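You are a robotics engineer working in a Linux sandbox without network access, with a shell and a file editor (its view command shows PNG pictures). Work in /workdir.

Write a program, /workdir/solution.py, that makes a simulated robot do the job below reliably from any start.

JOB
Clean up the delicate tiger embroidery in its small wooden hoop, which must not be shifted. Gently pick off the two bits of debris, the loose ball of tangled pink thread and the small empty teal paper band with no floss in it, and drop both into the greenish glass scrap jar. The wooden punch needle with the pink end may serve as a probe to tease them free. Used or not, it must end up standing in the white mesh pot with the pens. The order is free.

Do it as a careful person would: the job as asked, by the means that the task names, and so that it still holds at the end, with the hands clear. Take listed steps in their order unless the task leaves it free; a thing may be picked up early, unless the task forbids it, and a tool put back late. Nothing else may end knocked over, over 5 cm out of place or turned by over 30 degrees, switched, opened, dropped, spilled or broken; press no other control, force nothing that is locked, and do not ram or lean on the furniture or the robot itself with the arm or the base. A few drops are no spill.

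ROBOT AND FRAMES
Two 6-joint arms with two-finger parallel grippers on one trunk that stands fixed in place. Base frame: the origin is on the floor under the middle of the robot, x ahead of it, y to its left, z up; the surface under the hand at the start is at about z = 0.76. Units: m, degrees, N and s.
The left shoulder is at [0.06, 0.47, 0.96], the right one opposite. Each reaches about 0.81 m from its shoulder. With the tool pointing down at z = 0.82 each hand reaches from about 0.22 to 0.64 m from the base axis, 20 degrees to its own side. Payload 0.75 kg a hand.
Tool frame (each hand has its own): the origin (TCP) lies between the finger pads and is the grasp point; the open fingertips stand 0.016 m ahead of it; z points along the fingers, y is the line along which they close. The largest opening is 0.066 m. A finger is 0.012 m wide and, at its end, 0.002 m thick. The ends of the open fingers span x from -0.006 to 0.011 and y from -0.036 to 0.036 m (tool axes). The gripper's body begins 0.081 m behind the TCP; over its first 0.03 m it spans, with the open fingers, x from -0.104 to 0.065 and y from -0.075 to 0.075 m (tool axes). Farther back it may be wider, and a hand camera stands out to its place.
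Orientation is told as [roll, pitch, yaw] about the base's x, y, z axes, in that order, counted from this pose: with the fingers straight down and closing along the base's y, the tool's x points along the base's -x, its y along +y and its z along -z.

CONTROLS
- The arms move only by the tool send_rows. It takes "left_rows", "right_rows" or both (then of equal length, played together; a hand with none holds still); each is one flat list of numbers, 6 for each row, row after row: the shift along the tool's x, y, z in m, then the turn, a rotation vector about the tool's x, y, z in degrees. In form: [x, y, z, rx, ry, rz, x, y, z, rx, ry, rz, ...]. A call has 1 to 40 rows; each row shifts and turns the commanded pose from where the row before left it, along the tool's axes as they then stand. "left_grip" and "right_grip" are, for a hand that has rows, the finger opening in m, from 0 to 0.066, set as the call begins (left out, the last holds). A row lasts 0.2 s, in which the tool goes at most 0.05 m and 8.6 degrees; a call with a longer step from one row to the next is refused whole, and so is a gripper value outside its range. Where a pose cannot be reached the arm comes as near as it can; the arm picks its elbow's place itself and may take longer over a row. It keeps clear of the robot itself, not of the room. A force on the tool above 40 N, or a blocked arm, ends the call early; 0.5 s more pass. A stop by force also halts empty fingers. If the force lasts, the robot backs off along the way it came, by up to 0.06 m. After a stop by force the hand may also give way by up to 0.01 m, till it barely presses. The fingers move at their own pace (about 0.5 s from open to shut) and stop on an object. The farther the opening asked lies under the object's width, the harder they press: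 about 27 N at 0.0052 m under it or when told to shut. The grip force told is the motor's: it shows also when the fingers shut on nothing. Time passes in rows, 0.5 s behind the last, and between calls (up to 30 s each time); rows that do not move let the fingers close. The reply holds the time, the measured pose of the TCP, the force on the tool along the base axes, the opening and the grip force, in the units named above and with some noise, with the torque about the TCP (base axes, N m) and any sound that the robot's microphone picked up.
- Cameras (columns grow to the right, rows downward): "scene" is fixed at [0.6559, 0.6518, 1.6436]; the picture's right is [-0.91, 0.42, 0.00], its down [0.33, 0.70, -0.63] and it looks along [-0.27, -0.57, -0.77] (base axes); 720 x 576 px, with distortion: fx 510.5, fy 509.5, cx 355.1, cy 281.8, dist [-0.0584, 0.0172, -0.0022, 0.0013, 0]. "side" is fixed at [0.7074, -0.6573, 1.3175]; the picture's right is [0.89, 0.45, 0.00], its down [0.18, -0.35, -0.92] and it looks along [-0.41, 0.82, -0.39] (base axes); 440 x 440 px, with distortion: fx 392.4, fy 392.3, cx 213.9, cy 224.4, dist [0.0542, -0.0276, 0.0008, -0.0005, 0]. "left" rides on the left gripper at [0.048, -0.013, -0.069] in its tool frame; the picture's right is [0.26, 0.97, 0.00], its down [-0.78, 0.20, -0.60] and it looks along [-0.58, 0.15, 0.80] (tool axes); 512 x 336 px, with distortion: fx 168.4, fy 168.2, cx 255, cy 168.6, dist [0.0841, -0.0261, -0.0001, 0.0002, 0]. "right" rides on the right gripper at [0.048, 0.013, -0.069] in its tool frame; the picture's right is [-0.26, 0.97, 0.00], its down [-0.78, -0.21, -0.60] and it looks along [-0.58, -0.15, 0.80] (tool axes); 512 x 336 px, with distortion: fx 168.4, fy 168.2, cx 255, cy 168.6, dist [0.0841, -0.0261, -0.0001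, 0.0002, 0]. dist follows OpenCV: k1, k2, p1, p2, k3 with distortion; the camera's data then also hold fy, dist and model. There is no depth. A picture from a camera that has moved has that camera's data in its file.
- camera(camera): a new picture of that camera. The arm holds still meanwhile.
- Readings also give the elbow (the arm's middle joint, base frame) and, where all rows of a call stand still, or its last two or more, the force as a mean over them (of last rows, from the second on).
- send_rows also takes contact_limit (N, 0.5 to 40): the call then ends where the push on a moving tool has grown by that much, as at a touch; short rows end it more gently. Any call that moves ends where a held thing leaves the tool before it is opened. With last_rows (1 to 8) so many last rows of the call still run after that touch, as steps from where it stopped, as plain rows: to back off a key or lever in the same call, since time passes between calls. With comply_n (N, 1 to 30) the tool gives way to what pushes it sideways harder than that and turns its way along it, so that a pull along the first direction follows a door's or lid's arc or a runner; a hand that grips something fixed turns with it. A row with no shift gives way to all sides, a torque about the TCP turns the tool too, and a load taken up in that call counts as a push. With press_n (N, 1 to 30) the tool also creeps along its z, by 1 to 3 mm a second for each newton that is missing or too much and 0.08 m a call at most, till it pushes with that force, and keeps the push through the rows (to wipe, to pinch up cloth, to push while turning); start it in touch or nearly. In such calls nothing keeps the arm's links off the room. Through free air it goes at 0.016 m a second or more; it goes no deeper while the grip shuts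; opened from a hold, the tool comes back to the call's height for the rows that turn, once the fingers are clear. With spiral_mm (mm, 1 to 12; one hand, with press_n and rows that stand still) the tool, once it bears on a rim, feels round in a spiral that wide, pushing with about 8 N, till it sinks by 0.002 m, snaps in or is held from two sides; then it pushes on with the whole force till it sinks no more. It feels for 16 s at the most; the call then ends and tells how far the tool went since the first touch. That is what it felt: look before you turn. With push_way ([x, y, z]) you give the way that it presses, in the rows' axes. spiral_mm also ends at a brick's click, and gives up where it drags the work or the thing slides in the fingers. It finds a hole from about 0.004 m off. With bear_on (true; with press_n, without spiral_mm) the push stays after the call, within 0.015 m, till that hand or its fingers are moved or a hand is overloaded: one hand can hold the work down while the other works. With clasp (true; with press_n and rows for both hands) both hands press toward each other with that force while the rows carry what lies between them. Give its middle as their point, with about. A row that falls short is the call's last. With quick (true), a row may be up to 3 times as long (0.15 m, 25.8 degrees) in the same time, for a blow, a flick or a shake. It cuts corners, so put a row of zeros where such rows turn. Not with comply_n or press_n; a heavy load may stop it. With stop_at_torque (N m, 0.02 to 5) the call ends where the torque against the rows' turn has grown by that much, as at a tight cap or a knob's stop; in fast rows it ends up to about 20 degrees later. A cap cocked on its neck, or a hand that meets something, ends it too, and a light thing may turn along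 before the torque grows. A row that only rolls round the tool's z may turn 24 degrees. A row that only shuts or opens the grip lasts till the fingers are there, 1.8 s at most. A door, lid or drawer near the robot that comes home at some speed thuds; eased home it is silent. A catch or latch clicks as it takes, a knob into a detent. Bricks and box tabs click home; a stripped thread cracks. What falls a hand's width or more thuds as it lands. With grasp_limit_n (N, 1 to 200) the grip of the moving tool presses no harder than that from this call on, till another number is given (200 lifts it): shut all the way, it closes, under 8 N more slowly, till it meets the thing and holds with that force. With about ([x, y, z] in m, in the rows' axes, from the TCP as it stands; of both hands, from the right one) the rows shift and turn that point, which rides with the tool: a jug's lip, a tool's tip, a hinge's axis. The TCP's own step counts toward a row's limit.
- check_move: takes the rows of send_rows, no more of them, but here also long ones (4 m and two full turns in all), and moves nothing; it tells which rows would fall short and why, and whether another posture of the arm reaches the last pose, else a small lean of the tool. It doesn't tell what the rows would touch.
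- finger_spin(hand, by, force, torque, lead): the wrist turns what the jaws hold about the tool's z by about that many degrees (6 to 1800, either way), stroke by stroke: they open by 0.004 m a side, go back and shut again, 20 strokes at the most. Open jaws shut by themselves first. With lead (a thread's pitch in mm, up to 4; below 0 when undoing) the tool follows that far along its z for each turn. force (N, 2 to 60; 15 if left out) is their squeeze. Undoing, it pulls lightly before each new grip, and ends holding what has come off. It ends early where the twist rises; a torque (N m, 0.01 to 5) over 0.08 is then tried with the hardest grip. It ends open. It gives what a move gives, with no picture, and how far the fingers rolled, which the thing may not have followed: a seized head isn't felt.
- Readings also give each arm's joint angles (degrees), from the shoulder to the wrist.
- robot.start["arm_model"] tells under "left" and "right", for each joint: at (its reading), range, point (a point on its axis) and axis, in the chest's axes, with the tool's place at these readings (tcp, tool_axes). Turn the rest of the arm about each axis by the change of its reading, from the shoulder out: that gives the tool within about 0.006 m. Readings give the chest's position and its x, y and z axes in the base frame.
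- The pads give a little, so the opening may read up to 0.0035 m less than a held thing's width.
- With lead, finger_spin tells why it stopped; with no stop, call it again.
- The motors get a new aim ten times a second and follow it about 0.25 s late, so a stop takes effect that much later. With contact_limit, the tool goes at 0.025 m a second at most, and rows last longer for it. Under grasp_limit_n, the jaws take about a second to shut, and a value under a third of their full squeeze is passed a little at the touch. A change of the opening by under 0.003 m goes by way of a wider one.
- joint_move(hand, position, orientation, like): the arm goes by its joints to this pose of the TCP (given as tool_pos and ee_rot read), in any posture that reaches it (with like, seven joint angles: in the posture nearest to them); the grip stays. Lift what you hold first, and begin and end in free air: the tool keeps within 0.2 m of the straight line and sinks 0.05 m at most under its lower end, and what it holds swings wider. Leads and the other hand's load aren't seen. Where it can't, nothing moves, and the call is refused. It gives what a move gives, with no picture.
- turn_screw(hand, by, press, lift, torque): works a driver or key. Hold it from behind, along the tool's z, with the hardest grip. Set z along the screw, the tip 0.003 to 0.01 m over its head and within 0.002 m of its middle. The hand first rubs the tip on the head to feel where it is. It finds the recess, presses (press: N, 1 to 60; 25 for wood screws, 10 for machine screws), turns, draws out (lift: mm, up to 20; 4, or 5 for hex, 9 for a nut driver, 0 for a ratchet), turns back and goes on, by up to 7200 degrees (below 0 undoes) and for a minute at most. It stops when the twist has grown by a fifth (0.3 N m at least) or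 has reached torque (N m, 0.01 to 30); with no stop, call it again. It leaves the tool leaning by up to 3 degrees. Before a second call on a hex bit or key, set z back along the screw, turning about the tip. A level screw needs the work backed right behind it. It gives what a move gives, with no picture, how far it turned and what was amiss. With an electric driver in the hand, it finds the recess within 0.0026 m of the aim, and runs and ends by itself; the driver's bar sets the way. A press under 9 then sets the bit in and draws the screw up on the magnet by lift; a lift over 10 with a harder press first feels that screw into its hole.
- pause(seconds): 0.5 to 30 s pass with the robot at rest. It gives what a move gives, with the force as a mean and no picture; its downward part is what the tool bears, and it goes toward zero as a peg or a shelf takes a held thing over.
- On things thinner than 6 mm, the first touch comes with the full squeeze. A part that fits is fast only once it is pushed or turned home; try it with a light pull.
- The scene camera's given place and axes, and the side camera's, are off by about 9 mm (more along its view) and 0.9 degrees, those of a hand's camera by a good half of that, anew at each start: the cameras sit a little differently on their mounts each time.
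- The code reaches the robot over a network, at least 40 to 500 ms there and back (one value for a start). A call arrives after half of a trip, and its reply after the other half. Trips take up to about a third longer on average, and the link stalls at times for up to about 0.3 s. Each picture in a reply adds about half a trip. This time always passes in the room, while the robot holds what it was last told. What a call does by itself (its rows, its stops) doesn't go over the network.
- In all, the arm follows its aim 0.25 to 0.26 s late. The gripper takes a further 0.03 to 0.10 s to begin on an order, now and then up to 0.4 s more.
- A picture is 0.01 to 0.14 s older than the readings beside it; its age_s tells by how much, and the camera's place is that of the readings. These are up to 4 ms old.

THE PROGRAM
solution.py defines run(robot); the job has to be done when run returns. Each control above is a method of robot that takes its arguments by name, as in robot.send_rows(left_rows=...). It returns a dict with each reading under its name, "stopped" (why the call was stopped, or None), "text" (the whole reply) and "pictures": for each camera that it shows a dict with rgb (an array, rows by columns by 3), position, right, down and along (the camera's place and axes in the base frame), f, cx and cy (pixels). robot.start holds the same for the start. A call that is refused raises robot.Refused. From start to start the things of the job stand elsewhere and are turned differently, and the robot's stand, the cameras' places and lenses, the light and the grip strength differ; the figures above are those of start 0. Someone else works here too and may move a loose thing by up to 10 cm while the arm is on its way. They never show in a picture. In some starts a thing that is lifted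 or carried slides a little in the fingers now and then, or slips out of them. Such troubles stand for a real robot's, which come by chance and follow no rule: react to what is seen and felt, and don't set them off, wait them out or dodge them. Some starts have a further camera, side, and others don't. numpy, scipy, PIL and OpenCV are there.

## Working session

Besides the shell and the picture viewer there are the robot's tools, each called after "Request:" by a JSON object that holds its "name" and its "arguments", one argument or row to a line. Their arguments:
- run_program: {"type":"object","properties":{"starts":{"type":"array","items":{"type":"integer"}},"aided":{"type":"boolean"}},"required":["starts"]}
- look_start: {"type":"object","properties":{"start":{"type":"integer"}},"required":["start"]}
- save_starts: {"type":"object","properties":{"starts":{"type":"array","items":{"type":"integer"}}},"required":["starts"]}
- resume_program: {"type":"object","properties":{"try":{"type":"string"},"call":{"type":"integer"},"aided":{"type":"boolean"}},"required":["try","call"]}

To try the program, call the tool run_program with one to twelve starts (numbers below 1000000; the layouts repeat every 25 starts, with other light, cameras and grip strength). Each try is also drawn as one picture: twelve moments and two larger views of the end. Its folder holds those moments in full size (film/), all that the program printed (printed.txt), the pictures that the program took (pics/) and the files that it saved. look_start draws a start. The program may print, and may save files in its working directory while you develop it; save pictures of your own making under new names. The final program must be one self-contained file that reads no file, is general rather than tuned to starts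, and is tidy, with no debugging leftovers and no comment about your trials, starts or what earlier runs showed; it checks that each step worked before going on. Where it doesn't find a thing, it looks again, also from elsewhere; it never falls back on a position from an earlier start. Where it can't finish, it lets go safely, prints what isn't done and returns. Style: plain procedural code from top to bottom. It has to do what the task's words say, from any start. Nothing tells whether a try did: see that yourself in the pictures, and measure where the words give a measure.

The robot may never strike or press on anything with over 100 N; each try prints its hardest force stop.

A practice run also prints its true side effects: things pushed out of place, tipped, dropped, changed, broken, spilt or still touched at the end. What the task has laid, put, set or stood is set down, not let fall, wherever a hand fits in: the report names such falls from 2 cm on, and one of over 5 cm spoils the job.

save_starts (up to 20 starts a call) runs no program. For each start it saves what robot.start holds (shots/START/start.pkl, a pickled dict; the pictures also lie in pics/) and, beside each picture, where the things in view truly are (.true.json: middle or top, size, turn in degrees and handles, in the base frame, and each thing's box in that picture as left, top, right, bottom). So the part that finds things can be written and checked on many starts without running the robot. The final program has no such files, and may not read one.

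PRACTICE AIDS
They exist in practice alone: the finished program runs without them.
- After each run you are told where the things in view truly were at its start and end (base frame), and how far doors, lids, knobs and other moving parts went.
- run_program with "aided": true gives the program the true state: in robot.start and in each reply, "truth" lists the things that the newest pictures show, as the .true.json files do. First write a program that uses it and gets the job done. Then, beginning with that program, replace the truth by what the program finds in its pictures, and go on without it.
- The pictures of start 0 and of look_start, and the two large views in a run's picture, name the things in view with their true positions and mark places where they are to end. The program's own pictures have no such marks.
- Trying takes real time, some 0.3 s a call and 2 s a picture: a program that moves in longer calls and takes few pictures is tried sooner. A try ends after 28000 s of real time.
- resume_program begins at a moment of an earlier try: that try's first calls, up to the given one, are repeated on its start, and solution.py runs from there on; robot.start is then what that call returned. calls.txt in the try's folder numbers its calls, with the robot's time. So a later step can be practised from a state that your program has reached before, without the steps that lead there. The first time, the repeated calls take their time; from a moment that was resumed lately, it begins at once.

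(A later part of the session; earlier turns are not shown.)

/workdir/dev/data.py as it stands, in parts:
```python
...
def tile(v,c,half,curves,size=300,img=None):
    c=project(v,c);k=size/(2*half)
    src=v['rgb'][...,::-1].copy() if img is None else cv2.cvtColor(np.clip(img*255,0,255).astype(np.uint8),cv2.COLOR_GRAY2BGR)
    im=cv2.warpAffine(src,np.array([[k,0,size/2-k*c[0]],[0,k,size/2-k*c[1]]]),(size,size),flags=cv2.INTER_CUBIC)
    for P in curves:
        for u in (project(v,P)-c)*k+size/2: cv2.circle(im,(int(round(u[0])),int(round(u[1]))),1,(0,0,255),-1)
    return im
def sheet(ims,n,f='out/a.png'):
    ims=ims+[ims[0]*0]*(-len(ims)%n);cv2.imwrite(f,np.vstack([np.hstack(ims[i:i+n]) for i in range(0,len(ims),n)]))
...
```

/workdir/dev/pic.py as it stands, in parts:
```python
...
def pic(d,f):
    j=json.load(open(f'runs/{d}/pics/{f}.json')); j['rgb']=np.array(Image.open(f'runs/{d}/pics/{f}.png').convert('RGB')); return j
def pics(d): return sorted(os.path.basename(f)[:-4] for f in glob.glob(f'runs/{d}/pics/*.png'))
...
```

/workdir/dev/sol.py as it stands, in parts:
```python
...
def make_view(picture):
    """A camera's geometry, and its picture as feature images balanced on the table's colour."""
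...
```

View /workdir/runs/051_start13018/film.png

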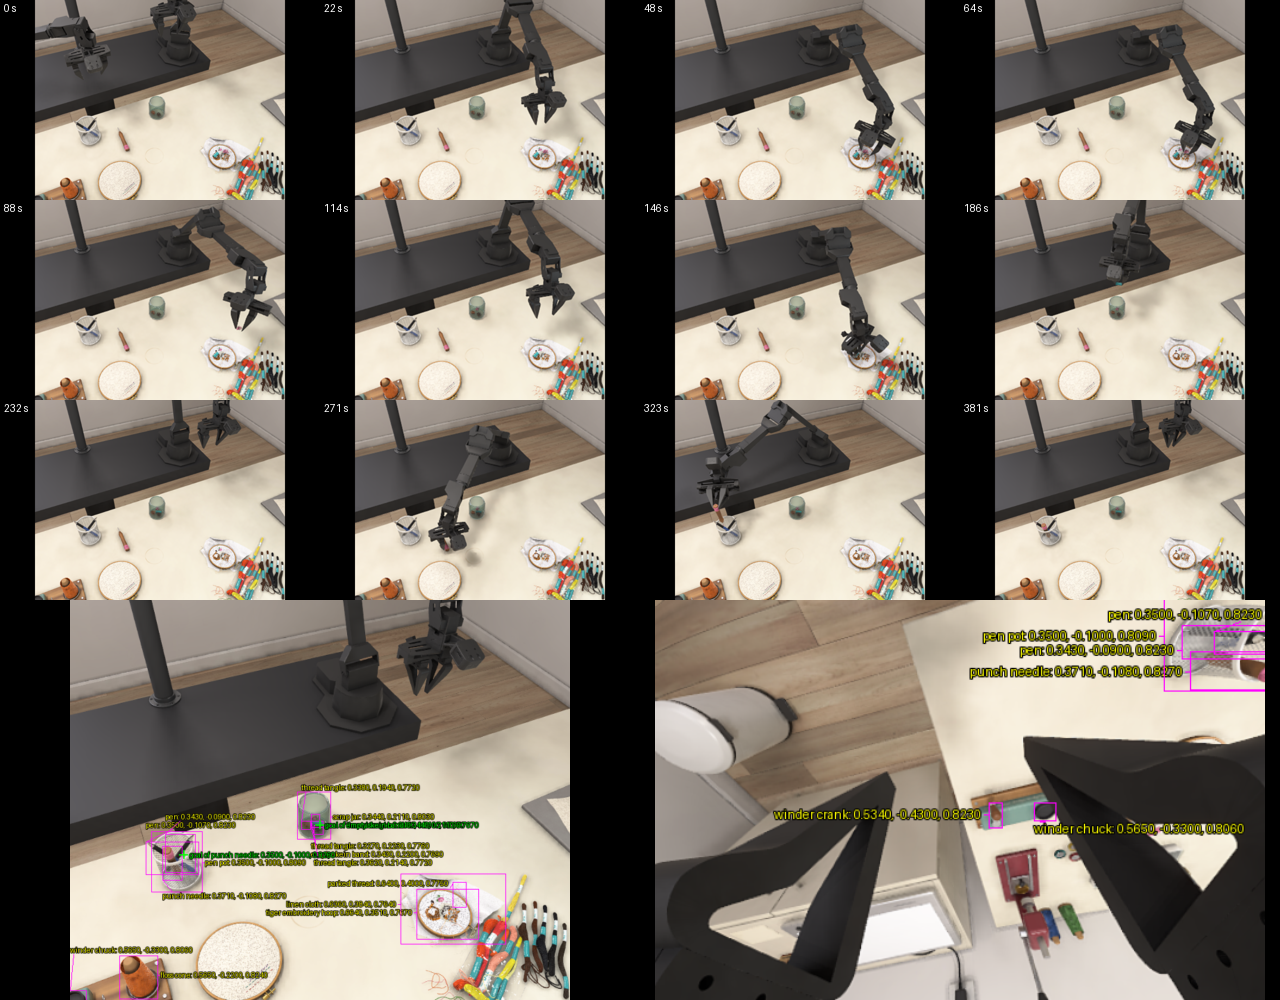

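Request:
{"name": "run_program", "arguments": {
  "starts": [150021,260022,370023,480017,590000,610002,720005,830006,940008,170011,280014,390024],
  "aided": false
}}

```text
start 150021: the program ran to its end; ended at 307 s after 200 calls; force stops 0; side effects: none; picture: runs/052_start150021/film.png
truly, at the start (base frame, m): thread tangle middle [0.654, 0.32, 0.781], turned 67.0 degrees; scrap jar middle [0.396, 0.175, 0.803], turned -12.0 degrees; empty skein band middle [0.646, 0.28, 0.775], turned -90.0 degrees; punch needle middle [0.414, -0.03, 0.769], turned -90.0 degrees; pen pot middle [0.35, -0.15, 0.809], turned -90.0 degrees; tiger embroidery hoop middle [0.664, 0.302, 0.767], turned -90.0 degrees; pen middle [0.343, -0.14, 0.823], turned 71.0 degrees; pen middle [0.35, -0.157, 0.823], turned -109.0 degrees; thread tangle middle [0.391, 0.191, 0.772], turned -12.0 degrees; thread tangle middle [0.413, 0.172, 0.772], turned -12.0 degrees; practice hoop middle [0.59, -0.098, 0.765], turned -70.0 degrees; floss cone middle [0.565, -0.27, 0.824], turned -90.0 degrees
truly, at the end (base frame, m): thread tangle middle [0.384, 0.158, 0.775], turned -147.0 degrees; scrap jar middle [0.396, 0.175, 0.803], turned -12.0 degrees; empty skein band middle [0.398, 0.178, 0.779], turned -147.0 degrees; punch needle middle [0.372, -0.158, 0.827], turned -135.0 degrees; pen pot middle [0.35, -0.15, 0.809], turned -90.0 degrees; tiger embroidery hoop middle [0.664, 0.302, 0.767], turned -90.0 degrees; winder crank middle [0.534, -0.48, 0.823], turned to 0.0 degrees (shut 0.0, open 360.0); winder chuck middle [0.565, -0.38, 0.806], turned to 0.0 degrees (shut 0.0, open 360.0); pen middle [0.35, -0.157, 0.823], turned -109.0 degrees; floss cone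 middle [0.565, -0.27, 0.824], turned -90.0 degrees; thread tangle middle [0.391, 0.191, 0.772], turned -12.0 degrees; pen middle [0.343, -0.14, 0.823], turned 71.0 degrees; thread tangle middle [0.413, 0.172, 0.772], turned -12.0 degrees; parked thread middle [0.645, 0.349, 0.773]; linen cloth middle [0.636, 0.334, 0.764]
truly, parts that move: winder crank turns from 0 (shut) to 360 (open) degrees: 0 at the start, 0 to 0 on the way, 0 at the end; winder chuck turns from 0 (shut) to 360 (open) degrees: 0 at the start, 0 to 0 on the way, 0 at the end; hoop thumb screw turns from -360 (shut) to 360 (open) degrees: -0 at the start, -0 to -0 on the way, -0 at the end; practice hoop screw turns from -360 (shut) to 0 (open) degrees: 0 at the start, 0 to 0 on the way, 0 at the end
Done.

start 260022: the program ran to its end; ended at 386 s after 205 calls; force stops 0; side effects: none; picture: runs/052_start260022/film.png
truly, at the start (base frame, m): thread tangle middle [0.654, 0.37, 0.781], turned 67.0 degrees; scrap jar middle [0.498, 0.15, 0.803], turned 82.0 degrees; empty skein band middle [0.646, 0.33, 0.775], turned -90.0 degrees; punch needle middle [0.414, 0.02, 0.769], turned -90.0 degrees; pen pot middle [0.35, -0.1, 0.809], turned -90.0 degrees; tiger embroidery hoop middle [0.664, 0.352, 0.767], turned -90.0 degrees; pen middle [0.343, -0.09, 0.823], turned 71.0 degrees; pen middle [0.35, -0.107, 0.823], turned -109.0 degrees; thread tangle middle [0.482, 0.144, 0.772], turned 82.0 degrees; thread tangle middle [0.5, 0.167, 0.772], turned 82.0 degrees; floss cone middle [0.565, -0.22, 0.824], turned -90.0 degrees; practice hoop middle [0.59, -0.048, 0.765], turned -70.0 degrees
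truly, at the end (base frame, m): thread tangle middle [0.516, 0.14, 0.776], turned 24.0 degrees; scrap jar middle [0.498, 0.15, 0.803], turned 82.0 degrees; empty skein band middle [0.502, 0.144, 0.778], turned -132.0 degrees; punch needle middle [0.372, -0.109, 0.827], turned -117.0 degrees; pen pot middle [0.35, -0.1, 0.809], turned -90.0 degrees; tiger embroidery hoop middle [0.664, 0.352, 0.767], turned -90.0 degrees; winder crank middle [0.534, -0.43, 0.823], turned to 0.0 degrees (shut 0.0, open 360.0); winder chuck middle [0.565, -0.33, 0.806], turned to 0.0 degrees (shut 0.0, open 360.0); floss cone middle [0.565, -0.22, 0.824], turned -90.0 degrees; pen middle [0.35, -0.107, 0.823], turned -109.0 degrees; parked thread middle [0.645, 0.399, 0.773]; linen cloth middle [0.636, 0.384, 0.764]; pen middle [0.343, -0.09, 0.823], turned 71.0 degrees; thread tangle middle [0.5, 0.167, 0.772], turned 82.0 degrees
truly, parts that move: winder crank turns from 0 (shut) to 360 (open) degrees: 0 at the start, 0 to 0 on the way, 0 at the end; winder chuck turns from 0 (shut) to 360 (open) degrees: 0 at the start, 0 to 0 on the way, 0 at the end; hoop thumb screw turns from -360 (shut) to 360 (open) degrees: -0 at the start, -0 to -0 on the way, -0 at the end; practice hoop screw turns from -360 (shut) to 0 (open) degrees: 0 at the start, 0 to 0 on the way, 0 at the end
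Done.

start 370023: the program ran to its end; ended at 406 s after 210 calls; force stops 0; side effects: none; picture: runs/052_start370023/film.png
truly, at the start (base frame, m): thread tangle middle [0.654, 0.37, 0.781], turned 67.0 degrees; scrap jar middle [0.348, 0.254, 0.803], turned 145.0 degrees; empty skein band middle [0.646, 0.33, 0.775], turned -90.0 degrees; punch needle middle [0.414, 0.02, 0.769], turned -90.0 degrees; pen pot middle [0.35, -0.1, 0.809], turned -90.0 degrees; tiger embroidery hoop middle [0.664, 0.352, 0.767], turned -90.0 degrees; pen middle [0.343, -0.09, 0.823], turned 71.0 degrees; pen middle [0.35, -0.107, 0.823], turned -109.0 degrees; thread tangle middle [0.334, 0.264, 0.772], turned 145.0 degrees; thread tangle middle [0.347, 0.237, 0.772], turned 145.0 degrees; practice hoop middle [0.59, -0.048, 0.765], turned -70.0 degrees; floss cone middle [0.565, -0.22, 0.824], turned -90.0 degrees; linen cloth middle [0.636, 0.384, 0.764]
truly, at the end (base frame, m): thread tangle middle [0.364, 0.263, 0.775], turned 127.0 degrees; scrap jar middle [0.348, 0.254, 0.803], turned 145.0 degrees; empty skein band middle [0.344, 0.251, 0.779], turned -170.0 degrees; punch needle middle [0.37, -0.112, 0.827], turned -113.0 degrees; pen pot middle [0.35, -0.1, 0.809], turned -90.0 degrees; tiger embroidery hoop middle [0.664, 0.352, 0.767], turned -90.0 degrees; winder crank middle [0.534, -0.43, 0.823], turned to 0.0 degrees (shut 0.0, open 360.0); thread tangle middle [0.334, 0.264, 0.772], turned 145.0 degrees; thread tangle middle [0.347, 0.237, 0.772], turned 145.0 degrees; winder chuck middle [0.565, -0.33, 0.806], turned to 0.0 degrees (shut 0.0, open 360.0); floss cone middle [0.565, -0.22, 0.824], turned -90.0 degrees; pen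 middle [0.35, -0.107, 0.823], turned -109.0 degrees; linen cloth middle [0.636, 0.384, 0.764]; pen middle [0.343, -0.09, 0.823], turned 71.0 degrees
truly, parts that move: hoop thumb screw turns from -360 (shut) to 360 (open) degrees: -0 at the start, -0 to -0 on the way, 0 at the end; practice hoop screw turns from -360 (shut) to 0 (open) degrees: 0 at the start, 0 to 0 on the way, 0 at the end; winder chuck turns from 0 (shut) to 360 (open) degrees: 0 at the start, 0 to 0 on the way, 0 at the end; winder crank turns from 0 (shut) to 360 (open) degrees: 0 at the start, 0 to 0 on the way, 0 at the end
Done.

start 480017: the program ran to its end; ended at 315 s after 230 calls; force stops 0; side effects: none; picture: runs/052_start480017/film.png
truly, at the start (base frame, m): thread tangle middle [0.654, 0.32, 0.781], turned 67.0 degrees; scrap jar middle [0.381, 0.154, 0.803], turned -118.0 degrees; empty skein band middle [0.646, 0.28, 0.775], turned -90.0 degrees; punch needle middle [0.414, -0.03, 0.769], turned -90.0 degrees; pen pot middle [0.35, -0.15, 0.809], turned -90.0 degrees; tiger embroidery hoop middle [0.664, 0.302, 0.767], turned -90.0 degrees; pen middle [0.343, -0.14, 0.823], turned 71.0 degrees; pen middle [0.35, -0.157, 0.823], turned -109.0 degrees; thread tangle middle [0.373, 0.139, 0.772], turned -118.0 degrees; thread tangle middle [0.398, 0.155, 0.772], turned -118.0 degrees; practice hoop middle [0.59, -0.098, 0.765], turned -70.0 degrees; floss cone middle [0.565, -0.27, 0.824], turned -90.0 degrees
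truly, at the end (base frame, m): thread tangle middle [0.384, 0.172, 0.772], turned 159.0 degrees; scrap jar middle [0.381, 0.154, 0.803], turned -118.0 degrees; empty skein band middle [0.367, 0.165, 0.768], turned -68.0 degrees; punch needle middle [0.372, -0.162, 0.828], turned -139.0 degrees; pen pot middle [0.35, -0.15, 0.809], turned -90.0 degrees; tiger embroidery hoop middle [0.664, 0.302, 0.767], turned -90.0 degrees; winder crank middle [0.534, -0.48, 0.823], turned to 0.0 degrees (shut 0.0, open 360.0); winder chuck middle [0.565, -0.38, 0.806], turned to 0.0 degrees (shut 0.0, open 360.0); pen middle [0.35, -0.157, 0.823], turned -109.0 degrees; floss cone middle [0.565, -0.27, 0.824], turned -90.0 degrees; pen middle [0.343, -0.14, 0.823], turned 71.0 degrees; thread tangle middle [0.4, 0.154, 0.772], turned -115.0 degrees; thread tangle middle [0.373, 0.138, 0.772], turned -120.0 degrees; parked thread middle [0.644, 0.345, 0.772]; parked thread middle [0.646, 0.348, 0.773]; linen cloth middle [0.636, 0.334, 0.764]
truly, parts that move: winder crank turns from 0 (shut) to 360 (open) degrees: 0 at the start, 0 to 0 on the way, 0 at the end; winder chuck turns from 0 (shut) to 360 (open) degrees: 0 at the start, 0 to 0 on the way, 0 at the end; hoop thumb screw turns from -360 (shut) to 360 (open) degrees: -0 at the start, -0 to -0 on the way, 0 at the end; practice hoop screw turns from -360 (shut) to 0 (open) degrees: 0 at the start, 0 to 0 on the way, 0 at the end
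Done.

start 590000: the program ran to its end; ended at 350 s after 206 calls; force stops 0; side effects: none; picture: runs/052_start590000/film.png
truly, at the start (base frame, m): thread tangle middle [0.654, 0.37, 0.781], turned 67.0 degrees; scrap jar middle [0.425, 0.175, 0.803], turned 156.0 degrees; empty skein band middle [0.646, 0.329, 0.775], turned -90.0 degrees; punch needle middle [0.414, 0.02, 0.769], turned -90.0 degrees; pen pot middle [0.35, -0.1, 0.809], turned -90.0 degrees; tiger embroidery hoop middle [0.664, 0.351, 0.767], turned -90.0 degrees; pen middle [0.343, -0.09, 0.823], turned 71.0 degrees; pen middle [0.35, -0.107, 0.823], turned -109.0 degrees; thread tangle middle [0.427, 0.158, 0.772], turned 156.0 degrees; thread tangle middle [0.41, 0.182, 0.772], turned 156.0 degrees; floss cone middle [0.565, -0.22, 0.824], turned -90.0 degrees; practice hoop middle [0.59, -0.048, 0.765], turned -70.0 degrees
truly, at the end (base frame, m): thread tangle middle [0.439, 0.189, 0.775], turned -157.0 degrees; scrap jar middle [0.425, 0.175, 0.803], turned 156.0 degrees; empty skein band middle [0.422, 0.173, 0.778], turned -164.0 degrees; punch needle middle [0.37, -0.113, 0.827], turned -124.0 degrees; pen pot middle [0.35, -0.1, 0.809], turned -90.0 degrees; tiger embroidery hoop middle [0.664, 0.351, 0.767], turned -90.0 degrees; winder crank middle [0.534, -0.43, 0.823], turned to 0.0 degrees (shut 0.0, open 360.0); winder chuck middle [0.565, -0.33, 0.806], turned to 0.0 degrees (shut 0.0, open 360.0); thread tangle middle [0.407, 0.182, 0.772], turned 151.0 degrees; floss cone middle [0.565, -0.22, 0.824], turned -90.0 degrees; pen middle [0.35, -0.107, 0.823], turned -109.0 degrees; thread tangle middle [0.427, 0.157, 0.772], turned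 157.0 degrees; linen cloth middle [0.636, 0.384, 0.764]; pen middle [0.343, -0.09, 0.823], turned 71.0 degrees
truly, parts that move: winder crank turns from 0 (shut) to 360 (open) degrees: 0 at the start, 0 to 0 on the way, 0 at the end; winder chuck turns from 0 (shut) to 360 (open) degrees: 0 at the start, 0 to 0 on the way, 0 at the end; hoop thumb screw turns from -360 (shut) to 360 (open) degrees: -0 at the start, -0 to -0 on the way, -0 at the end; practice hoop screw turns from -360 (shut) to 0 (open) degrees: 0 at the start, 0 to 0 on the way, 0 at the end
Done.

start 610002: the program ran to its end; ended at 328 s after 215 calls; force stops 0; side effects: none; picture: runs/052_start610002/film.png
truly, at the start (base frame, m): thread tangle middle [0.654, 0.37, 0.781], turned 67.0 degrees; scrap jar middle [0.427, 0.143, 0.803], turned -27.0 degrees; empty skein band middle [0.646, 0.33, 0.775], turned -90.0 degrees; punch needle middle [0.414, 0.02, 0.769], turned -90.0 degrees; pen pot middle [0.35, -0.1, 0.809], turned -90.0 degrees; tiger embroidery hoop middle [0.664, 0.352, 0.767], turned -90.0 degrees; pen middle [0.343, -0.09, 0.823], turned 71.0 degrees; pen middle [0.35, -0.107, 0.823], turned -109.0 degrees; thread tangle middle [0.426, 0.16, 0.772], turned -27.0 degrees; thread tangle middle [0.442, 0.135, 0.772], turned -27.0 degrees; floss cone middle [0.565, -0.22, 0.824], turned -90.0 degrees; practice hoop middle [0.59, -0.048, 0.765], turned -70.0 degrees; linen cloth middle [0.636, 0.384, 0.764]
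truly, at the end (base frame, m): thread tangle middle [0.407, 0.136, 0.777], turned 93.0 degrees; scrap jar middle [0.427, 0.143, 0.803], turned -27.0 degrees; empty skein band middle [0.429, 0.144, 0.778], turned -153.0 degrees; punch needle middle [0.371, -0.112, 0.827], turned -136.0 degrees; pen pot middle [0.35, -0.1, 0.809], turned -90.0 degrees; tiger embroidery hoop middle [0.664, 0.352, 0.767], turned -90.0 degrees; winder crank middle [0.534, -0.43, 0.823], turned to 0.0 degrees (shut 0.0, open 360.0); winder chuck middle [0.565, -0.33, 0.806], turned to 0.0 degrees (shut 0.0, open 360.0); floss cone middle [0.565, -0.22, 0.824], turned -90.0 degrees; thread tangle middle [0.426, 0.161, 0.772], turned -27.0 degrees; parked thread middle [0.645, 0.399, 0.773]; pen middle [0.35, -0.107, 0.823], turned -109.0 degrees; linen cloth middle [0.636, 0.384, 0.764]; pen middle [0.343, -0.09, 0.823], turned 71.0 degrees
truly, parts that move: winder crank turns from 0 (shut) to 360 (open) degrees: 0 at the start, 0 to 0 on the way, 0 at the end; winder chuck turns from 0 (shut) to 360 (open) degrees: 0 at the start, 0 to 0 on the way, 0 at the end; hoop thumb screw turns from -360 (shut) to 360 (open) degrees: -0 at the start, -0 to -0 on the way, 0 at the end; practice hoop screw turns from -360 (shut) to 0 (open) degrees: 0 at the start, 0 to 0 on the way, 0 at the end
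Done.

start 720005: the program ran to its end; ended at 464 s after 323 calls; force stops 0; side effects: none; picture: runs/052_start720005/film.png
truly, at the start (base frame, m): thread tangle middle [0.654, 0.37, 0.781], turned 67.0 degrees; scrap jar middle [0.376, 0.181, 0.803], turned -179.0 degrees; empty skein band middle [0.646, 0.329, 0.775], turned -90.0 degrees; punch needle middle [0.414, 0.02, 0.769], turned -90.0 degrees; pen pot middle [0.35, -0.1, 0.809], turned -90.0 degrees; tiger embroidery hoop middle [0.664, 0.351, 0.767], turned -90.0 degrees; pen middle [0.343, -0.09, 0.823], turned 71.0 degrees; pen middle [0.35, -0.107, 0.823], turned -109.0 degrees; thread tangle middle [0.385, 0.166, 0.772], turned -179.0 degrees; thread tangle middle [0.359, 0.181, 0.772], turned -179.0 degrees; practice hoop middle [0.59, -0.048, 0.765], turned -70.0 degrees; floss cone middle [0.565, -0.22, 0.824], turned -90.0 degrees
truly, at the end (base frame, m): thread tangle middle [0.384, 0.2, 0.775], turned -120.0 degrees; scrap jar middle [0.376, 0.181, 0.803], turned -179.0 degrees; empty skein band middle [0.385, 0.183, 0.769], turned 168.0 degrees; punch needle middle [0.371, -0.113, 0.827], turned -103.0 degrees; pen pot middle [0.35, -0.1, 0.809], turned -90.0 degrees; tiger embroidery hoop middle [0.664, 0.351, 0.767], turned -90.0 degrees; winder crank middle [0.534, -0.43, 0.823], turned to 0.0 degrees (shut 0.0, open 360.0); thread tangle middle [0.359, 0.181, 0.772], turned -179.0 degrees; parked thread middle [0.604, 0.368, 0.771]; floss cone middle [0.565, -0.22, 0.824], turned -90.0 degrees; thread tangle middle [0.385, 0.165, 0.772], turned -178.0 degrees; pen middle [0.35, -0.107, 0.823], turned -109.0 degrees; pen middle [0.343, -0.09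, 0.823], turned 71.0 degrees; linen cloth middle [0.636, 0.384, 0.764]
truly, parts that move: winder crank turns from 0 (shut) to 360 (open) degrees: 0 at the start, 0 to 0 on the way, 0 at the end; winder chuck turns from 0 (shut) to 360 (open) degrees: 0 at the start, 0 to 0 on the way, 0 at the end; hoop thumb screw turns from -360 (shut) to 360 (open) degrees: -0 at the start, -0 to -0 on the way, 0 at the end; practice hoop screw turns from -360 (shut) to 0 (open) degrees: 0 at the start, 0 to 0 on the way, 0 at the end
Done.

start 830006: the program ran to its end; ended at 344 s after 206 calls; force stops 0; side effects: none; picture: runs/052_start830006/film.png
truly, at the start (base frame, m): thread tangle middle [0.654, 0.37, 0.781], turned 67.0 degrees; scrap jar middle [0.306, 0.171, 0.803], turned 68.0 degrees; empty skein band middle [0.646, 0.33, 0.775], turned -90.0 degrees; punch needle middle [0.414, 0.02, 0.769], turned -90.0 degrees; pen pot middle [0.35, -0.1, 0.809], turned -90.0 degrees; tiger embroidery hoop middle [0.664, 0.352, 0.767], turned -90.0 degrees; pen middle [0.343, -0.09, 0.823], turned 71.0 degrees; pen middle [0.35, -0.107, 0.823], turned -109.0 degrees; thread tangle middle [0.289, 0.169, 0.772], turned 68.0 degrees; thread tangle middle [0.312, 0.187, 0.772], turned 68.0 degrees; parked thread middle [0.645, 0.399, 0.773]; linen cloth middle [0.636, 0.384, 0.764]; practice hoop middle [0.59, -0.048, 0.765], turned -70.0 degrees; floss cone middle [0.565, -0.22, 0.824], turned -90.0 degrees; parked thread middle [0.695, 0.331, 0.772]
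truly, at the end (base frame, m): thread tangle middle [0.323, 0.161, 0.775], turned 56.0 degrees; scrap jar middle [0.306, 0.171, 0.803], turned 68.0 degrees; empty skein band middle [0.306, 0.16, 0.769], turned -102.0 degrees; punch needle middle [0.366, -0.111, 0.827], turned -127.0 degrees; pen pot middle [0.351, -0.093, 0.809], turned -91.0 degrees; tiger embroidery hoop middle [0.664, 0.352, 0.767], turned -90.0 degrees; winder crank middle [0.534, -0.43, 0.823], turned to 0.0 degrees (shut 0.0, open 360.0); winder chuck middle [0.565, -0.33, 0.806], turned to 0.0 degrees (shut 0.0, open 360.0); thread tangle middle [0.312, 0.187, 0.772], turned 69.0 degrees; thread tangle middle [0.289, 0.169, 0.772], turned 68.0 degrees; floss cone middle [0.565, -0.22, 0.824], turned -90.0 degrees; pen middle [0.351, -0.1, 0.823], turned -112.0 degrees; parked thread middle [0.646, 0.399, 0.773]; linen cloth middle [0.636, 0.384, 0.764]; pen middle [0.345, -0.083, 0.823], turned 71.0 degrees
truly, parts that move: winder crank turns from 0 (shut) to 360 (open) degrees: 0 at the start, 0 to 0 on the way, 0 at the end; winder chuck turns from 0 (shut) to 360 (open) degrees: 0 at the start, 0 to 0 on the way, 0 at the end; hoop thumb screw turns from -360 (shut) to 360 (open) degrees: -0 at the start, -0 to -0 on the way, 0 at the end; practice hoop screw turns from -360 (shut) to 0 (open) degrees: 0 at the start, 0 to 0 on the way, 0 at the end
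Done.

start 940008: the program ran to its end; ended at 309 s after 192 calls; force stops 0; side effects: none; picture: runs/052_start940008/film.png
truly, at the start (base frame, m): thread tangle middle [0.654, 0.37, 0.781], turned 67.0 degrees; scrap jar middle [0.518, 0.201, 0.803], turned 165.0 degrees; empty skein band middle [0.646, 0.33, 0.775], turned -90.0 degrees; punch needle middle [0.414, 0.02, 0.769], turned -90.0 degrees; pen pot middle [0.35, -0.1, 0.809], turned -90.0 degrees; tiger embroidery hoop middle [0.664, 0.352, 0.767], turned -90.0 degrees; pen middle [0.343, -0.09, 0.823], turned 71.0 degrees; pen middle [0.35, -0.107, 0.823], turned -109.0 degrees; practice hoop middle [0.59, -0.048, 0.765], turned -70.0 degrees; thread tangle middle [0.502, 0.205, 0.772], turned 165.0 degrees; thread tangle middle [0.522, 0.185, 0.772], turned 165.0 degrees; floss cone middle [0.565, -0.22, 0.824], turned -90.0 degrees; linen cloth middle [0.636, 0.384, 0.764]
truly, at the end (base frame, m): thread tangle middle [0.522, 0.216, 0.775], turned 56.0 degrees; scrap jar middle [0.518, 0.201, 0.803], turned 165.0 degrees; empty skein band middle [0.516, 0.199, 0.782], turned -163.0 degrees; punch needle middle [0.371, -0.11, 0.827], turned -104.0 degrees; pen pot middle [0.35, -0.1, 0.809], turned -90.0 degrees; tiger embroidery hoop middle [0.664, 0.352, 0.767], turned -90.0 degrees; winder crank middle [0.534, -0.43, 0.823], turned to 0.0 degrees (shut 0.0, open 360.0); winder chuck middle [0.565, -0.33, 0.806], turned to 0.0 degrees (shut 0.0, open 360.0); floss cone middle [0.565, -0.22, 0.824], turned -90.0 degrees; thread tangle middle [0.501, 0.206, 0.772], turned 164.0 degrees; pen middle [0.35, -0.107, 0.823], turned -109.0 degrees; linen cloth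 middle [0.636, 0.384, 0.764]; pen middle [0.343, -0.09, 0.823], turned 71.0 degrees; thread tangle middle [0.522, 0.184, 0.772], turned 165.0 degrees
truly, parts that move: winder crank turns from 0 (shut) to 360 (open) degrees: 0 at the start, 0 to 0 on the way, 0 at the end; winder chuck turns from 0 (shut) to 360 (open) degrees: 0 at the start, 0 to 0 on the way, 0 at the end; hoop thumb screw turns from -360 (shut) to 360 (open) degrees: -0 at the start, -0 to -0 on the way, 0 at the end; practice hoop screw turns from -360 (shut) to 0 (open) degrees: 0 at the start, 0 to 0 on the way, 0 at the end
Done.

start 170011: the program ran to its end; ended at 344 s after 208 calls; force stops 0; side effects: none; picture: runs/052_start170011/film.png
truly, at the start (base frame, m): thread tangle middle [0.654, 0.37, 0.781], turned 67.0 degrees; scrap jar middle [0.509, 0.219, 0.803], turned -125.0 degrees; empty skein band middle [0.646, 0.33, 0.775], turned -90.0 degrees; punch needle middle [0.414, 0.02, 0.769], turned -90.0 degrees; pen pot middle [0.35, -0.1, 0.809], turned -90.0 degrees; tiger embroidery hoop middle [0.664, 0.352, 0.767], turned -90.0 degrees; pen middle [0.343, -0.09, 0.823], turned 71.0 degrees; pen middle [0.35, -0.107, 0.823], turned -109.0 degrees; floss cone middle [0.565, -0.22, 0.824], turned -90.0 degrees; practice hoop middle [0.59, -0.048, 0.765], turned -70.0 degrees; thread tangle middle [0.499, 0.205, 0.772], turned -125.0 degrees; thread tangle middle [0.526, 0.218, 0.772], turned -125.0 degrees
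truly, at the end (base frame, m): thread tangle middle [0.499, 0.239, 0.776], turned 28.0 degrees; scrap jar middle [0.509, 0.219, 0.803], turned -125.0 degrees; empty skein band middle [0.51, 0.227, 0.767], turned -156.0 degrees; punch needle middle [0.371, -0.112, 0.827], turned -103.0 degrees; pen pot middle [0.35, -0.1, 0.809], turned -90.0 degrees; tiger embroidery hoop middle [0.664, 0.352, 0.766], turned -90.0 degrees; winder crank middle [0.534, -0.43, 0.823], turned to 0.0 degrees (shut 0.0, open 360.0); winder chuck middle [0.565, -0.33, 0.806], turned to 0.0 degrees (shut 0.0, open 360.0); floss cone middle [0.565, -0.22, 0.824], turned -90.0 degrees; thread tangle middle [0.499, 0.204, 0.772], turned -125.0 degrees; thread tangle middle [0.528, 0.218, 0.772], turned -121.0 degrees; parked thread middle [0.645, 0.399, 0.773]; pen middle [0.35, -0.107, 0.823], turned -109.0 degrees; linen cloth middle [0.636, 0.384, 0.764]; pen middle [0.343, -0.09, 0.823], turned 71.0 degrees
truly, parts that move: winder crank turns from 0 (shut) to 360 (open) degrees: 0 at the start, 0 to 0 on the way, 0 at the end; winder chuck turns from 0 (shut) to 360 (open) degrees: 0 at the start, 0 to 0 on the way, 0 at the end; hoop thumb screw turns from -360 (shut) to 360 (open) degrees: -0 at the start, -0 to -0 on the way, 0 at the end; practice hoop screw turns from -360 (shut) to 0 (open) degrees: 0 at the start, 0 to 0 on the way, 0 at the end
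Done.

start 280014: the program ran to its end; ended at 349 s after 200 calls; force stops 0; side effects: none; picture: runs/052_start280014/film.png
truly, at the start (base frame, m): thread tangle middle [0.654, 0.37, 0.781], turned 67.0 degrees; scrap jar middle [0.487, 0.158, 0.803], turned -29.0 degrees; empty skein band middle [0.646, 0.329, 0.775], turned -90.0 degrees; punch needle middle [0.414, 0.02, 0.769], turned -90.0 degrees; pen pot middle [0.35, -0.1, 0.809], turned -90.0 degrees; tiger embroidery hoop middle [0.664, 0.351, 0.767], turned -90.0 degrees; pen middle [0.343, -0.09, 0.823], turned 71.0 degrees; pen middle [0.35, -0.107, 0.823], turned -109.0 degrees; thread tangle middle [0.502, 0.15, 0.772], turned -29.0 degrees; thread tangle middle [0.487, 0.175, 0.772], turned -29.0 degrees; practice hoop middle [0.59, -0.048, 0.765], turned -70.0 degrees; floss cone middle [0.565, -0.22, 0.824], turned -90.0 degrees
truly, at the end (base frame, m): thread tangle middle [0.471, 0.144, 0.776], turned 179.0 degrees; scrap jar middle [0.487, 0.158, 0.803], turned -29.0 degrees; empty skein band middle [0.485, 0.159, 0.775], turned -173.0 degrees; punch needle middle [0.358, -0.104, 0.821], turned -156.0 degrees; pen pot middle [0.349, -0.097, 0.809], turned -91.0 degrees; tiger embroidery hoop middle [0.664, 0.351, 0.767], turned -90.0 degrees; winder crank middle [0.534, -0.43, 0.823], turned to 0.0 degrees (shut 0.0, open 360.0); winder chuck middle [0.565, -0.33, 0.806], turned to 0.0 degrees (shut 0.0, open 360.0); floss cone middle [0.565, -0.22, 0.824], turned -90.0 degrees; parked thread middle [0.639, 0.386, 0.772]; parked thread middle [0.642, 0.395, 0.773]; parked thread middle [0.646, 0.399, 0.773]; linen cloth middle [0.636, 0.384, 0.764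]; pen middle [0.345, -0.102, 0.823], turned -117.0 degrees; thread tangle middle [0.487, 0.175, 0.772], turned -28.0 degrees; pen middle [0.338, -0.087, 0.824], turned 76.0 degrees
truly, parts that move: winder crank turns from 0 (shut) to 360 (open) degrees: 0 at the start, 0 to 0 on the way, 0 at the end; winder chuck turns from 0 (shut) to 360 (open) degrees: 0 at the start, 0 to 0 on the way, 0 at the end; hoop thumb screw turns from -360 (shut) to 360 (open) degrees: -0 at the start, -0 to -0 on the way, -0 at the end; practice hoop screw turns from -360 (shut) to 0 (open) degrees: 0 at the start, 0 to 0 on the way, 0 at the end
Done.

start 390024: the program ran to its end; ended at 315 s after 203 calls; force stops 0; side effects: none; picture: runs/052_start390024/film.png
truly, at the start (base frame, m): thread tangle middle [0.654, 0.37, 0.781], turned 67.0 degrees; scrap jar middle [0.395, 0.153, 0.803], turned -51.0 degrees; empty skein band middle [0.646, 0.33, 0.775], turned -90.0 degrees; punch needle middle [0.414, 0.02, 0.769], turned -90.0 degrees; pen pot middle [0.35, -0.1, 0.809], turned -90.0 degrees; tiger embroidery hoop middle [0.664, 0.352, 0.767], turned -90.0 degrees; pen middle [0.343, -0.09, 0.823], turned 71.0 degrees; pen middle [0.35, -0.107, 0.823], turned -109.0 degrees; thread tangle middle [0.406, 0.14, 0.772], turned -51.0 degrees; thread tangle middle [0.401, 0.169, 0.772], turned -51.0 degrees; linen cloth middle [0.636, 0.384, 0.764]; practice hoop middle [0.59, -0.048, 0.765], turned -70.0 degrees; floss cone middle [0.565, -0.22, 0.824], turned -90.0 degrees; hoop thumb screw middle [0.721, 0.376, 0.769], turned to -0.0 degrees (shut -360.0, open 360.0)
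truly, at the end (base frame, m): thread tangle middle [0.377, 0.152, 0.776], turned 76.0 degrees; scrap jar middle [0.395, 0.153, 0.803], turned -51.0 degrees; empty skein band middle [0.391, 0.146, 0.767], turned -123.0 degrees; punch needle middle [0.37, -0.11, 0.827], turned -122.0 degrees; pen pot middle [0.35, -0.1, 0.809], turned -90.0 degrees; tiger embroidery hoop middle [0.664, 0.352, 0.766], turned -90.0 degrees; winder crank middle [0.534, -0.43, 0.823], turned to 0.0 degrees (shut 0.0, open 360.0); winder chuck middle [0.565, -0.33, 0.806], turned to 0.0 degrees (shut 0.0, open 360.0); floss cone middle [0.565, -0.22, 0.824], turned -90.0 degrees; thread tangle middle [0.401, 0.17, 0.772], turned -54.0 degrees; pen middle [0.35, -0.107, 0.823], turned -109.0 degrees; linen cloth middle [0.636, 0.384, 0.764]; pen middle [0.343, -0.09, 0.823], turned 71.0 degrees; thread tangle middle [0.407, 0.139, 0.772], turned -53.0 degrees
truly, parts that move: hoop thumb screw turns from -360 (shut) to 360 (open) degrees: -0 at the start, -0 to -0 on the way, -0 at the end; winder chuck turns from 0 (shut) to 360 (open) degrees: 0 at the start, 0 to 0 on the way, 0 at the end; practice hoop screw turns from -360 (shut) to 0 (open) degrees: 0 at the start, 0 to 0 on the way, 0 at the end; winder crank turns from 0 (shut) to 360 (open) degrees: 0 at the start, 0 to 0 on the way, 0 at the end
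Done.
```

```bash
cd /workdir; head -c 900 runs/052_start720005/calls.txt; echo; for d in runs/051* runs/052*; do echo "$d $(grep -c -i 'stopped' $d/calls.txt) $(grep -c 'left_grip\|right_grip' $d/calls.txt) $(cat $d/printed.txt)"; done; cat dev/pic.py
```

```text
1 3.5 s send_rows
2 7.9 s send_rows
3 8.0 s camera
4 8.2 s camera
5 15.3 s send_rows
6 16.9 s send_rows
7 17.0 s camera
8 18.5 s send_rows
9 19.7 s send_rows
10 21.9 s send_rows
11 26.3 s send_rows
12 28.7 s send_rows
13 28.8 s camera
14 32.2 s send_rows
15 32.3 s camera
16 33.9 s send_rows
17 34.9 s send_rows
18 35.9 s send_rows
19 36.8 s send_rows
20 37.8 s send_rows
21 38.8 s send_rows
22 38.9 s camera
23 40.4 s send_rows
24 41.4 s send_rows
25 42.4 s send_rows
26 43.4 s send_rows
27 44.4 s send_rows
28 45.4 s send_rows
29 46.8 s pause
30 48.4 s send_rows
31 49.4 s send_rows
32 50.8 s pause
33 52.4 s send_rows
34 53.4 s send_rows
35 54.4 s send_rows
36 55.4 s send_rows
37 56.4 s send_rows
38 57.4 s send_rows
39 58.4 s send_rows
40 59.8 s pause
41 61.0 s send_rows
42 62.0 s send_rows
43 63.4 s pause
44 64.4 s send_rows
45 65.4 s send_rows
46 66.4 s send_rows
47 67.4 s send_rows
48 68.4
runs/051_start10615 0 0 Done.
runs/051_start1101 0 0 Done.
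runs/051_start11816 0 0 Done.
runs/051_start13018 0 0 Done.
runs/051_start14219 0 0 Done.
runs/051_start2303 0 0 Done.
runs/051_start3504 0 0 Done.
runs/051_start4707 0 0 Done.
runs/051_start5909 0 0 Done.
runs/051_start7010 0 0 Done.
runs/051_start8212 0 0 Done.
runs/051_start9413 0 0 Done.
runs/052_start150021 0 0 Done.
runs/052_start170011 0 0 Done.
runs/052_start260022 0 0 Done.
runs/052_start280014 0 0 Done.
runs/052_start370023 0 0 Done.
runs/052_start390024 0 0 Done.
runs/052_start480017 0 0 Done.
runs/052_start590000 0 0 Done.
runs/052_start610002 0 0 Done.
runs/052_start720005 0 0 Done.
runs/052_start830006 0 0 Done.
runs/052_start940008 0 0 Done.
from data import *
import os
from PIL import Image
def pic(d,f):
    j=json.load(open(f'runs/{d}/pics/{f}.json')); j['rgb']=np.array(Image.open(f'runs/{d}/pics/{f}.png').convert('RGB')); return j
def pics(d): return sorted(os.path.basename(f)[:-4] for f in glob.glob(f'runs/{d}/pics/*.png'))
def rig_of(d):
    """a rig with mounts, from a final run's pictures (start saved with save_starts)"""
    st=pickle.load(open('shots/%s/start.pkl'%d.split('start')[1],'rb'))
    class Rb: start=st
    rig=set_up(Rb); rig['known']={}
    def V(f):
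        p=pic(d,f);c=f.split('_')[1];v=hand_view(rig,c,p) if c in HANDS else make_view(p);v['rgb']=p['rgb'];v['name']=c;return v
    return rig,V
```

View /workdir/runs/052_start720005/film.png

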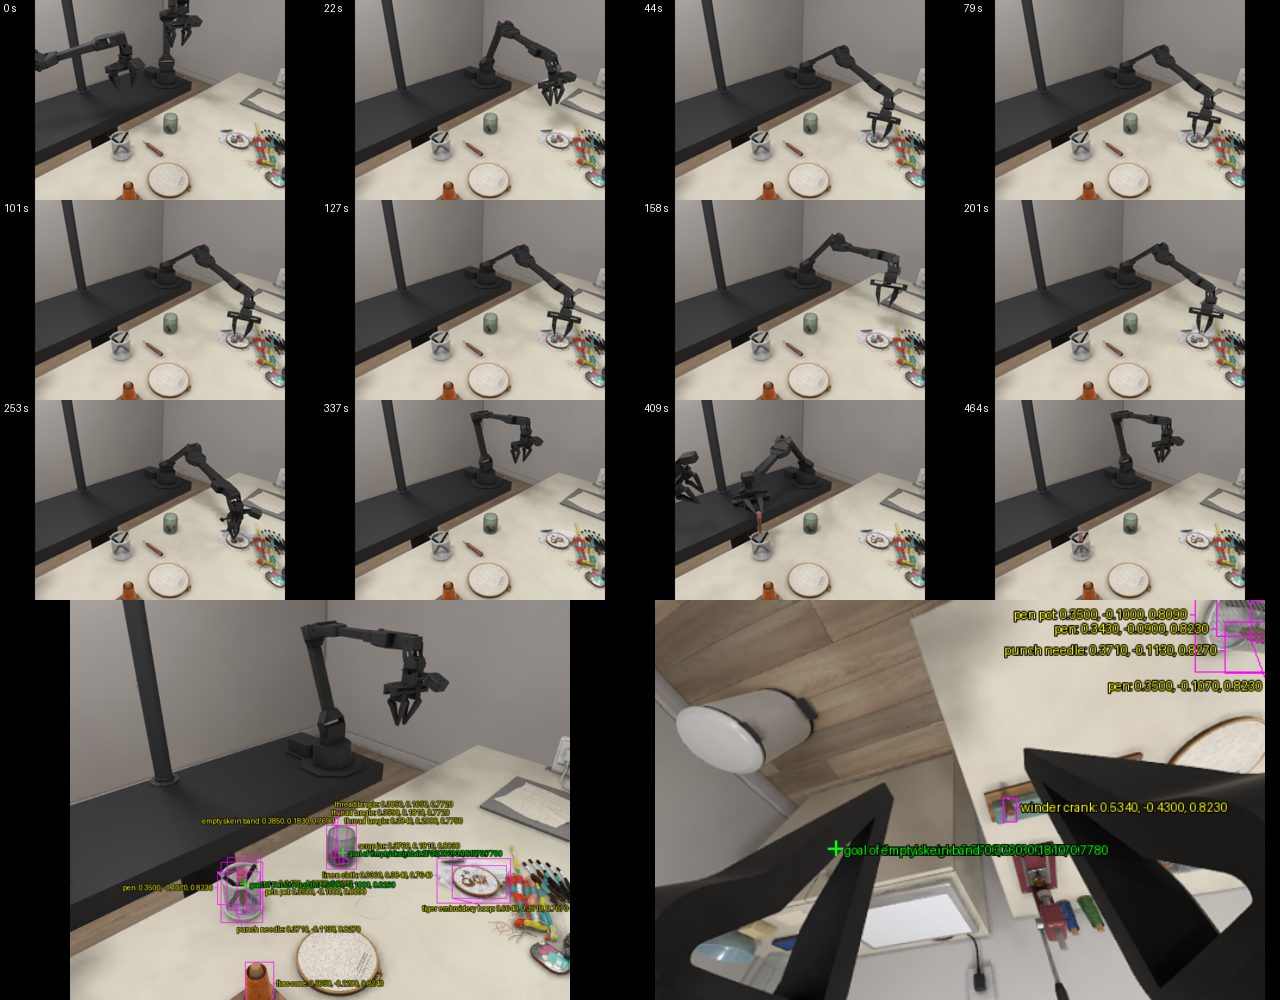

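```bash
cd /workdir; cat > dev/t62.py <<'E'
from pic import *
d=sys.argv[1]; names=[f for f in pics(d) if f.split('_')[1] in sys.argv[2].split(',')]
names=names[int(sys.argv[3]):int(sys.argv[4]) or None]
ims=[]
for f in names:
    p=pic(d,f); im=cv2.resize(p['rgb'][...,::-1],(256,168),interpolation=cv2.INTER_AREA).copy()
    cv2.putText(im,f+' z%.0f'%(p['position'][2]*1e3),(2,160),0,.45,(0,255,255),1); ims.append(im)
sheet(ims,6)
E
python3 dev/t62.py 052_start720005 left 1 31; grep -c pause runs/052_start720005/calls.txt; grep -n "camera\|pause" runs/052_start720005/calls.txt | awk '{printf "%s%s ", substr($4,1,1), $2}' | cut -c1-900
```

```text
14
c8.0 c8.2 c17.0 c28.8 c32.3 c38.9 p46.8 p50.8 p59.8 p63.4 p82.8 p89.2 p100.7 p110.2 p119.5 p134.0 p153.4 c163.9 c175.8 c179.6 c185.0 p191.9 c196.3 c198.8 c201.2 c203.8 c206.4 c209.0 c211.4 c220.4 c223.0 c225.4 c233.8 c240.8 c250.7 c253.4 c263.9 p268.8 c273.1 c275.7 c278.2 c280.8 c283.4 c285.9 c288.4 c296.5 c298.9 c301.2 c310.1 c319.6 c324.3 c330.5 c337.4 c346.0 c353.6 c356.1 c363.3 p369.8 c388.6 c394.8 c395.6 c395.7 c401.5 c407.9 c408.7 c409.0 c414.6 c421.1 c421.9 c422.1 c451.7 c458.1 c459.0 c459.2 
```

View /workdir/out/a.png

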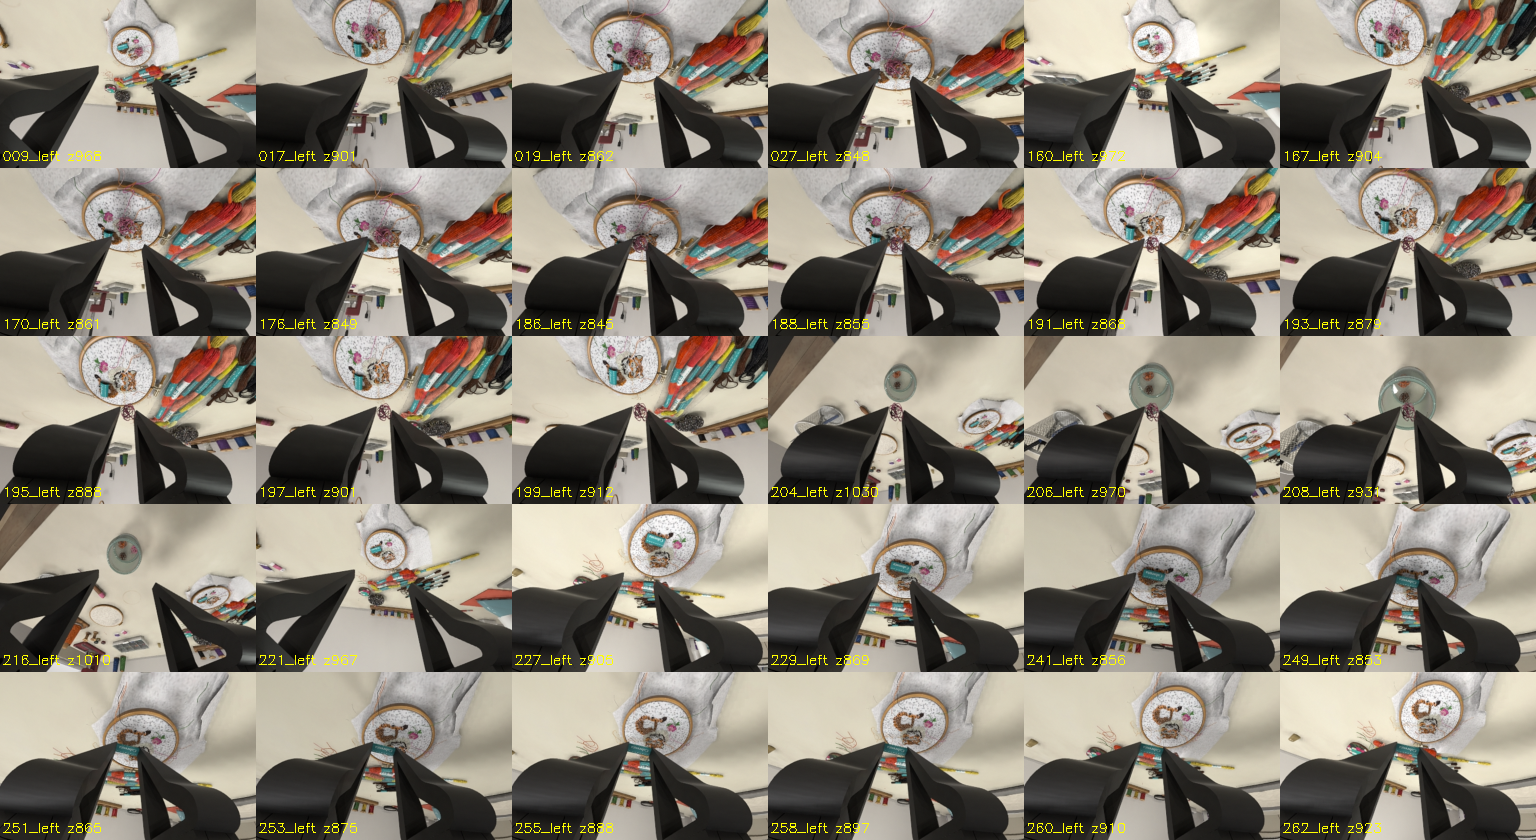

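```bash
cd /workdir; cat > dev/t63.py <<'E'
from pic import *
ims=[]
for d in ('052_start830006','052_start280014'):
    names=[f for f in pics(d) if f.split('_')[1]!='left'][-12:]
    row=[]
    for f in [n for n in names if 'right' in n][-6:]+[n for n in names if 'scene' in n][-2:]:
        p=pic(d,f); v=make_view(p); v['rgb']=p['rgb']
        im=tile(v,np.array([.355,-.1,.85]),75 if 'right' in f else 65,[],380); cv2.putText(im,d[9:]+' '+f,(2,15),0,.5,(0,255,255),1); row.append(im)
    ims+=row[-6:-2]+row[-2:]+[] 
sheet(ims,4)
E
python3 dev/t63.py; for d in 052_start830006 052_start280014; do tail -42 runs/$d/calls.txt | awk '{printf "%s%s ", substr($4,1,1), $2}'; echo; done; ls runs/052_start830006/film runs/052_start280014/film | tr '\n' ' '
```

```text
s262.9 s266.4 c266.6 s272.7 c272.9 c273.7 c274.0 s278.5 s280.3 c280.4 s286.1 c286.3 c287.2 c287.5 s291.1 s293.5 c293.6 s299.6 c299.8 c300.6 c300.9 s303.9 s305.8 s306.8 s307.9 s309.0 s310.1 s311.1 s312.2 s313.3 s314.3 s315.6 s319.2 s322.5 s329.7 s332.0 c332.1 s338.4 c338.5 c339.4 c339.6 s343.9 
s262.9 s264.4 s268.3 c268.5 s275.1 c275.3 c276.3 c276.7 s280.7 s282.5 c282.7 s289.5 c289.7 c290.7 c291.1 s295.1 s297.0 c297.2 s303.9 c304.1 c305.1 c305.4 s308.9 s310.9 s312.1 s313.2 s314.3 s315.4 s316.5 s317.6 s318.7 s320.0 s323.7 s327.0 s334.2 s336.1 c336.3 s342.7 c342.9 c343.7 c344.0 s348.7 
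runs/052_start280014/film: 00_0s.png 01_23s.png 02_47s.png 03_66s.png 04_90s.png 05_114s.png 06_143s.png 07_179s.png 08_213s.png 09_250s.png 10_305s.png 11_349s.png  runs/052_start830006/film: 00_0s.png 01_23s.png 02_40s.png 03_63s.png 04_89s.png 05_115s.png 06_138s.png 07_172s.png 08_212s.png 09_273s.png 10_301s.png 11_344s.png 
```

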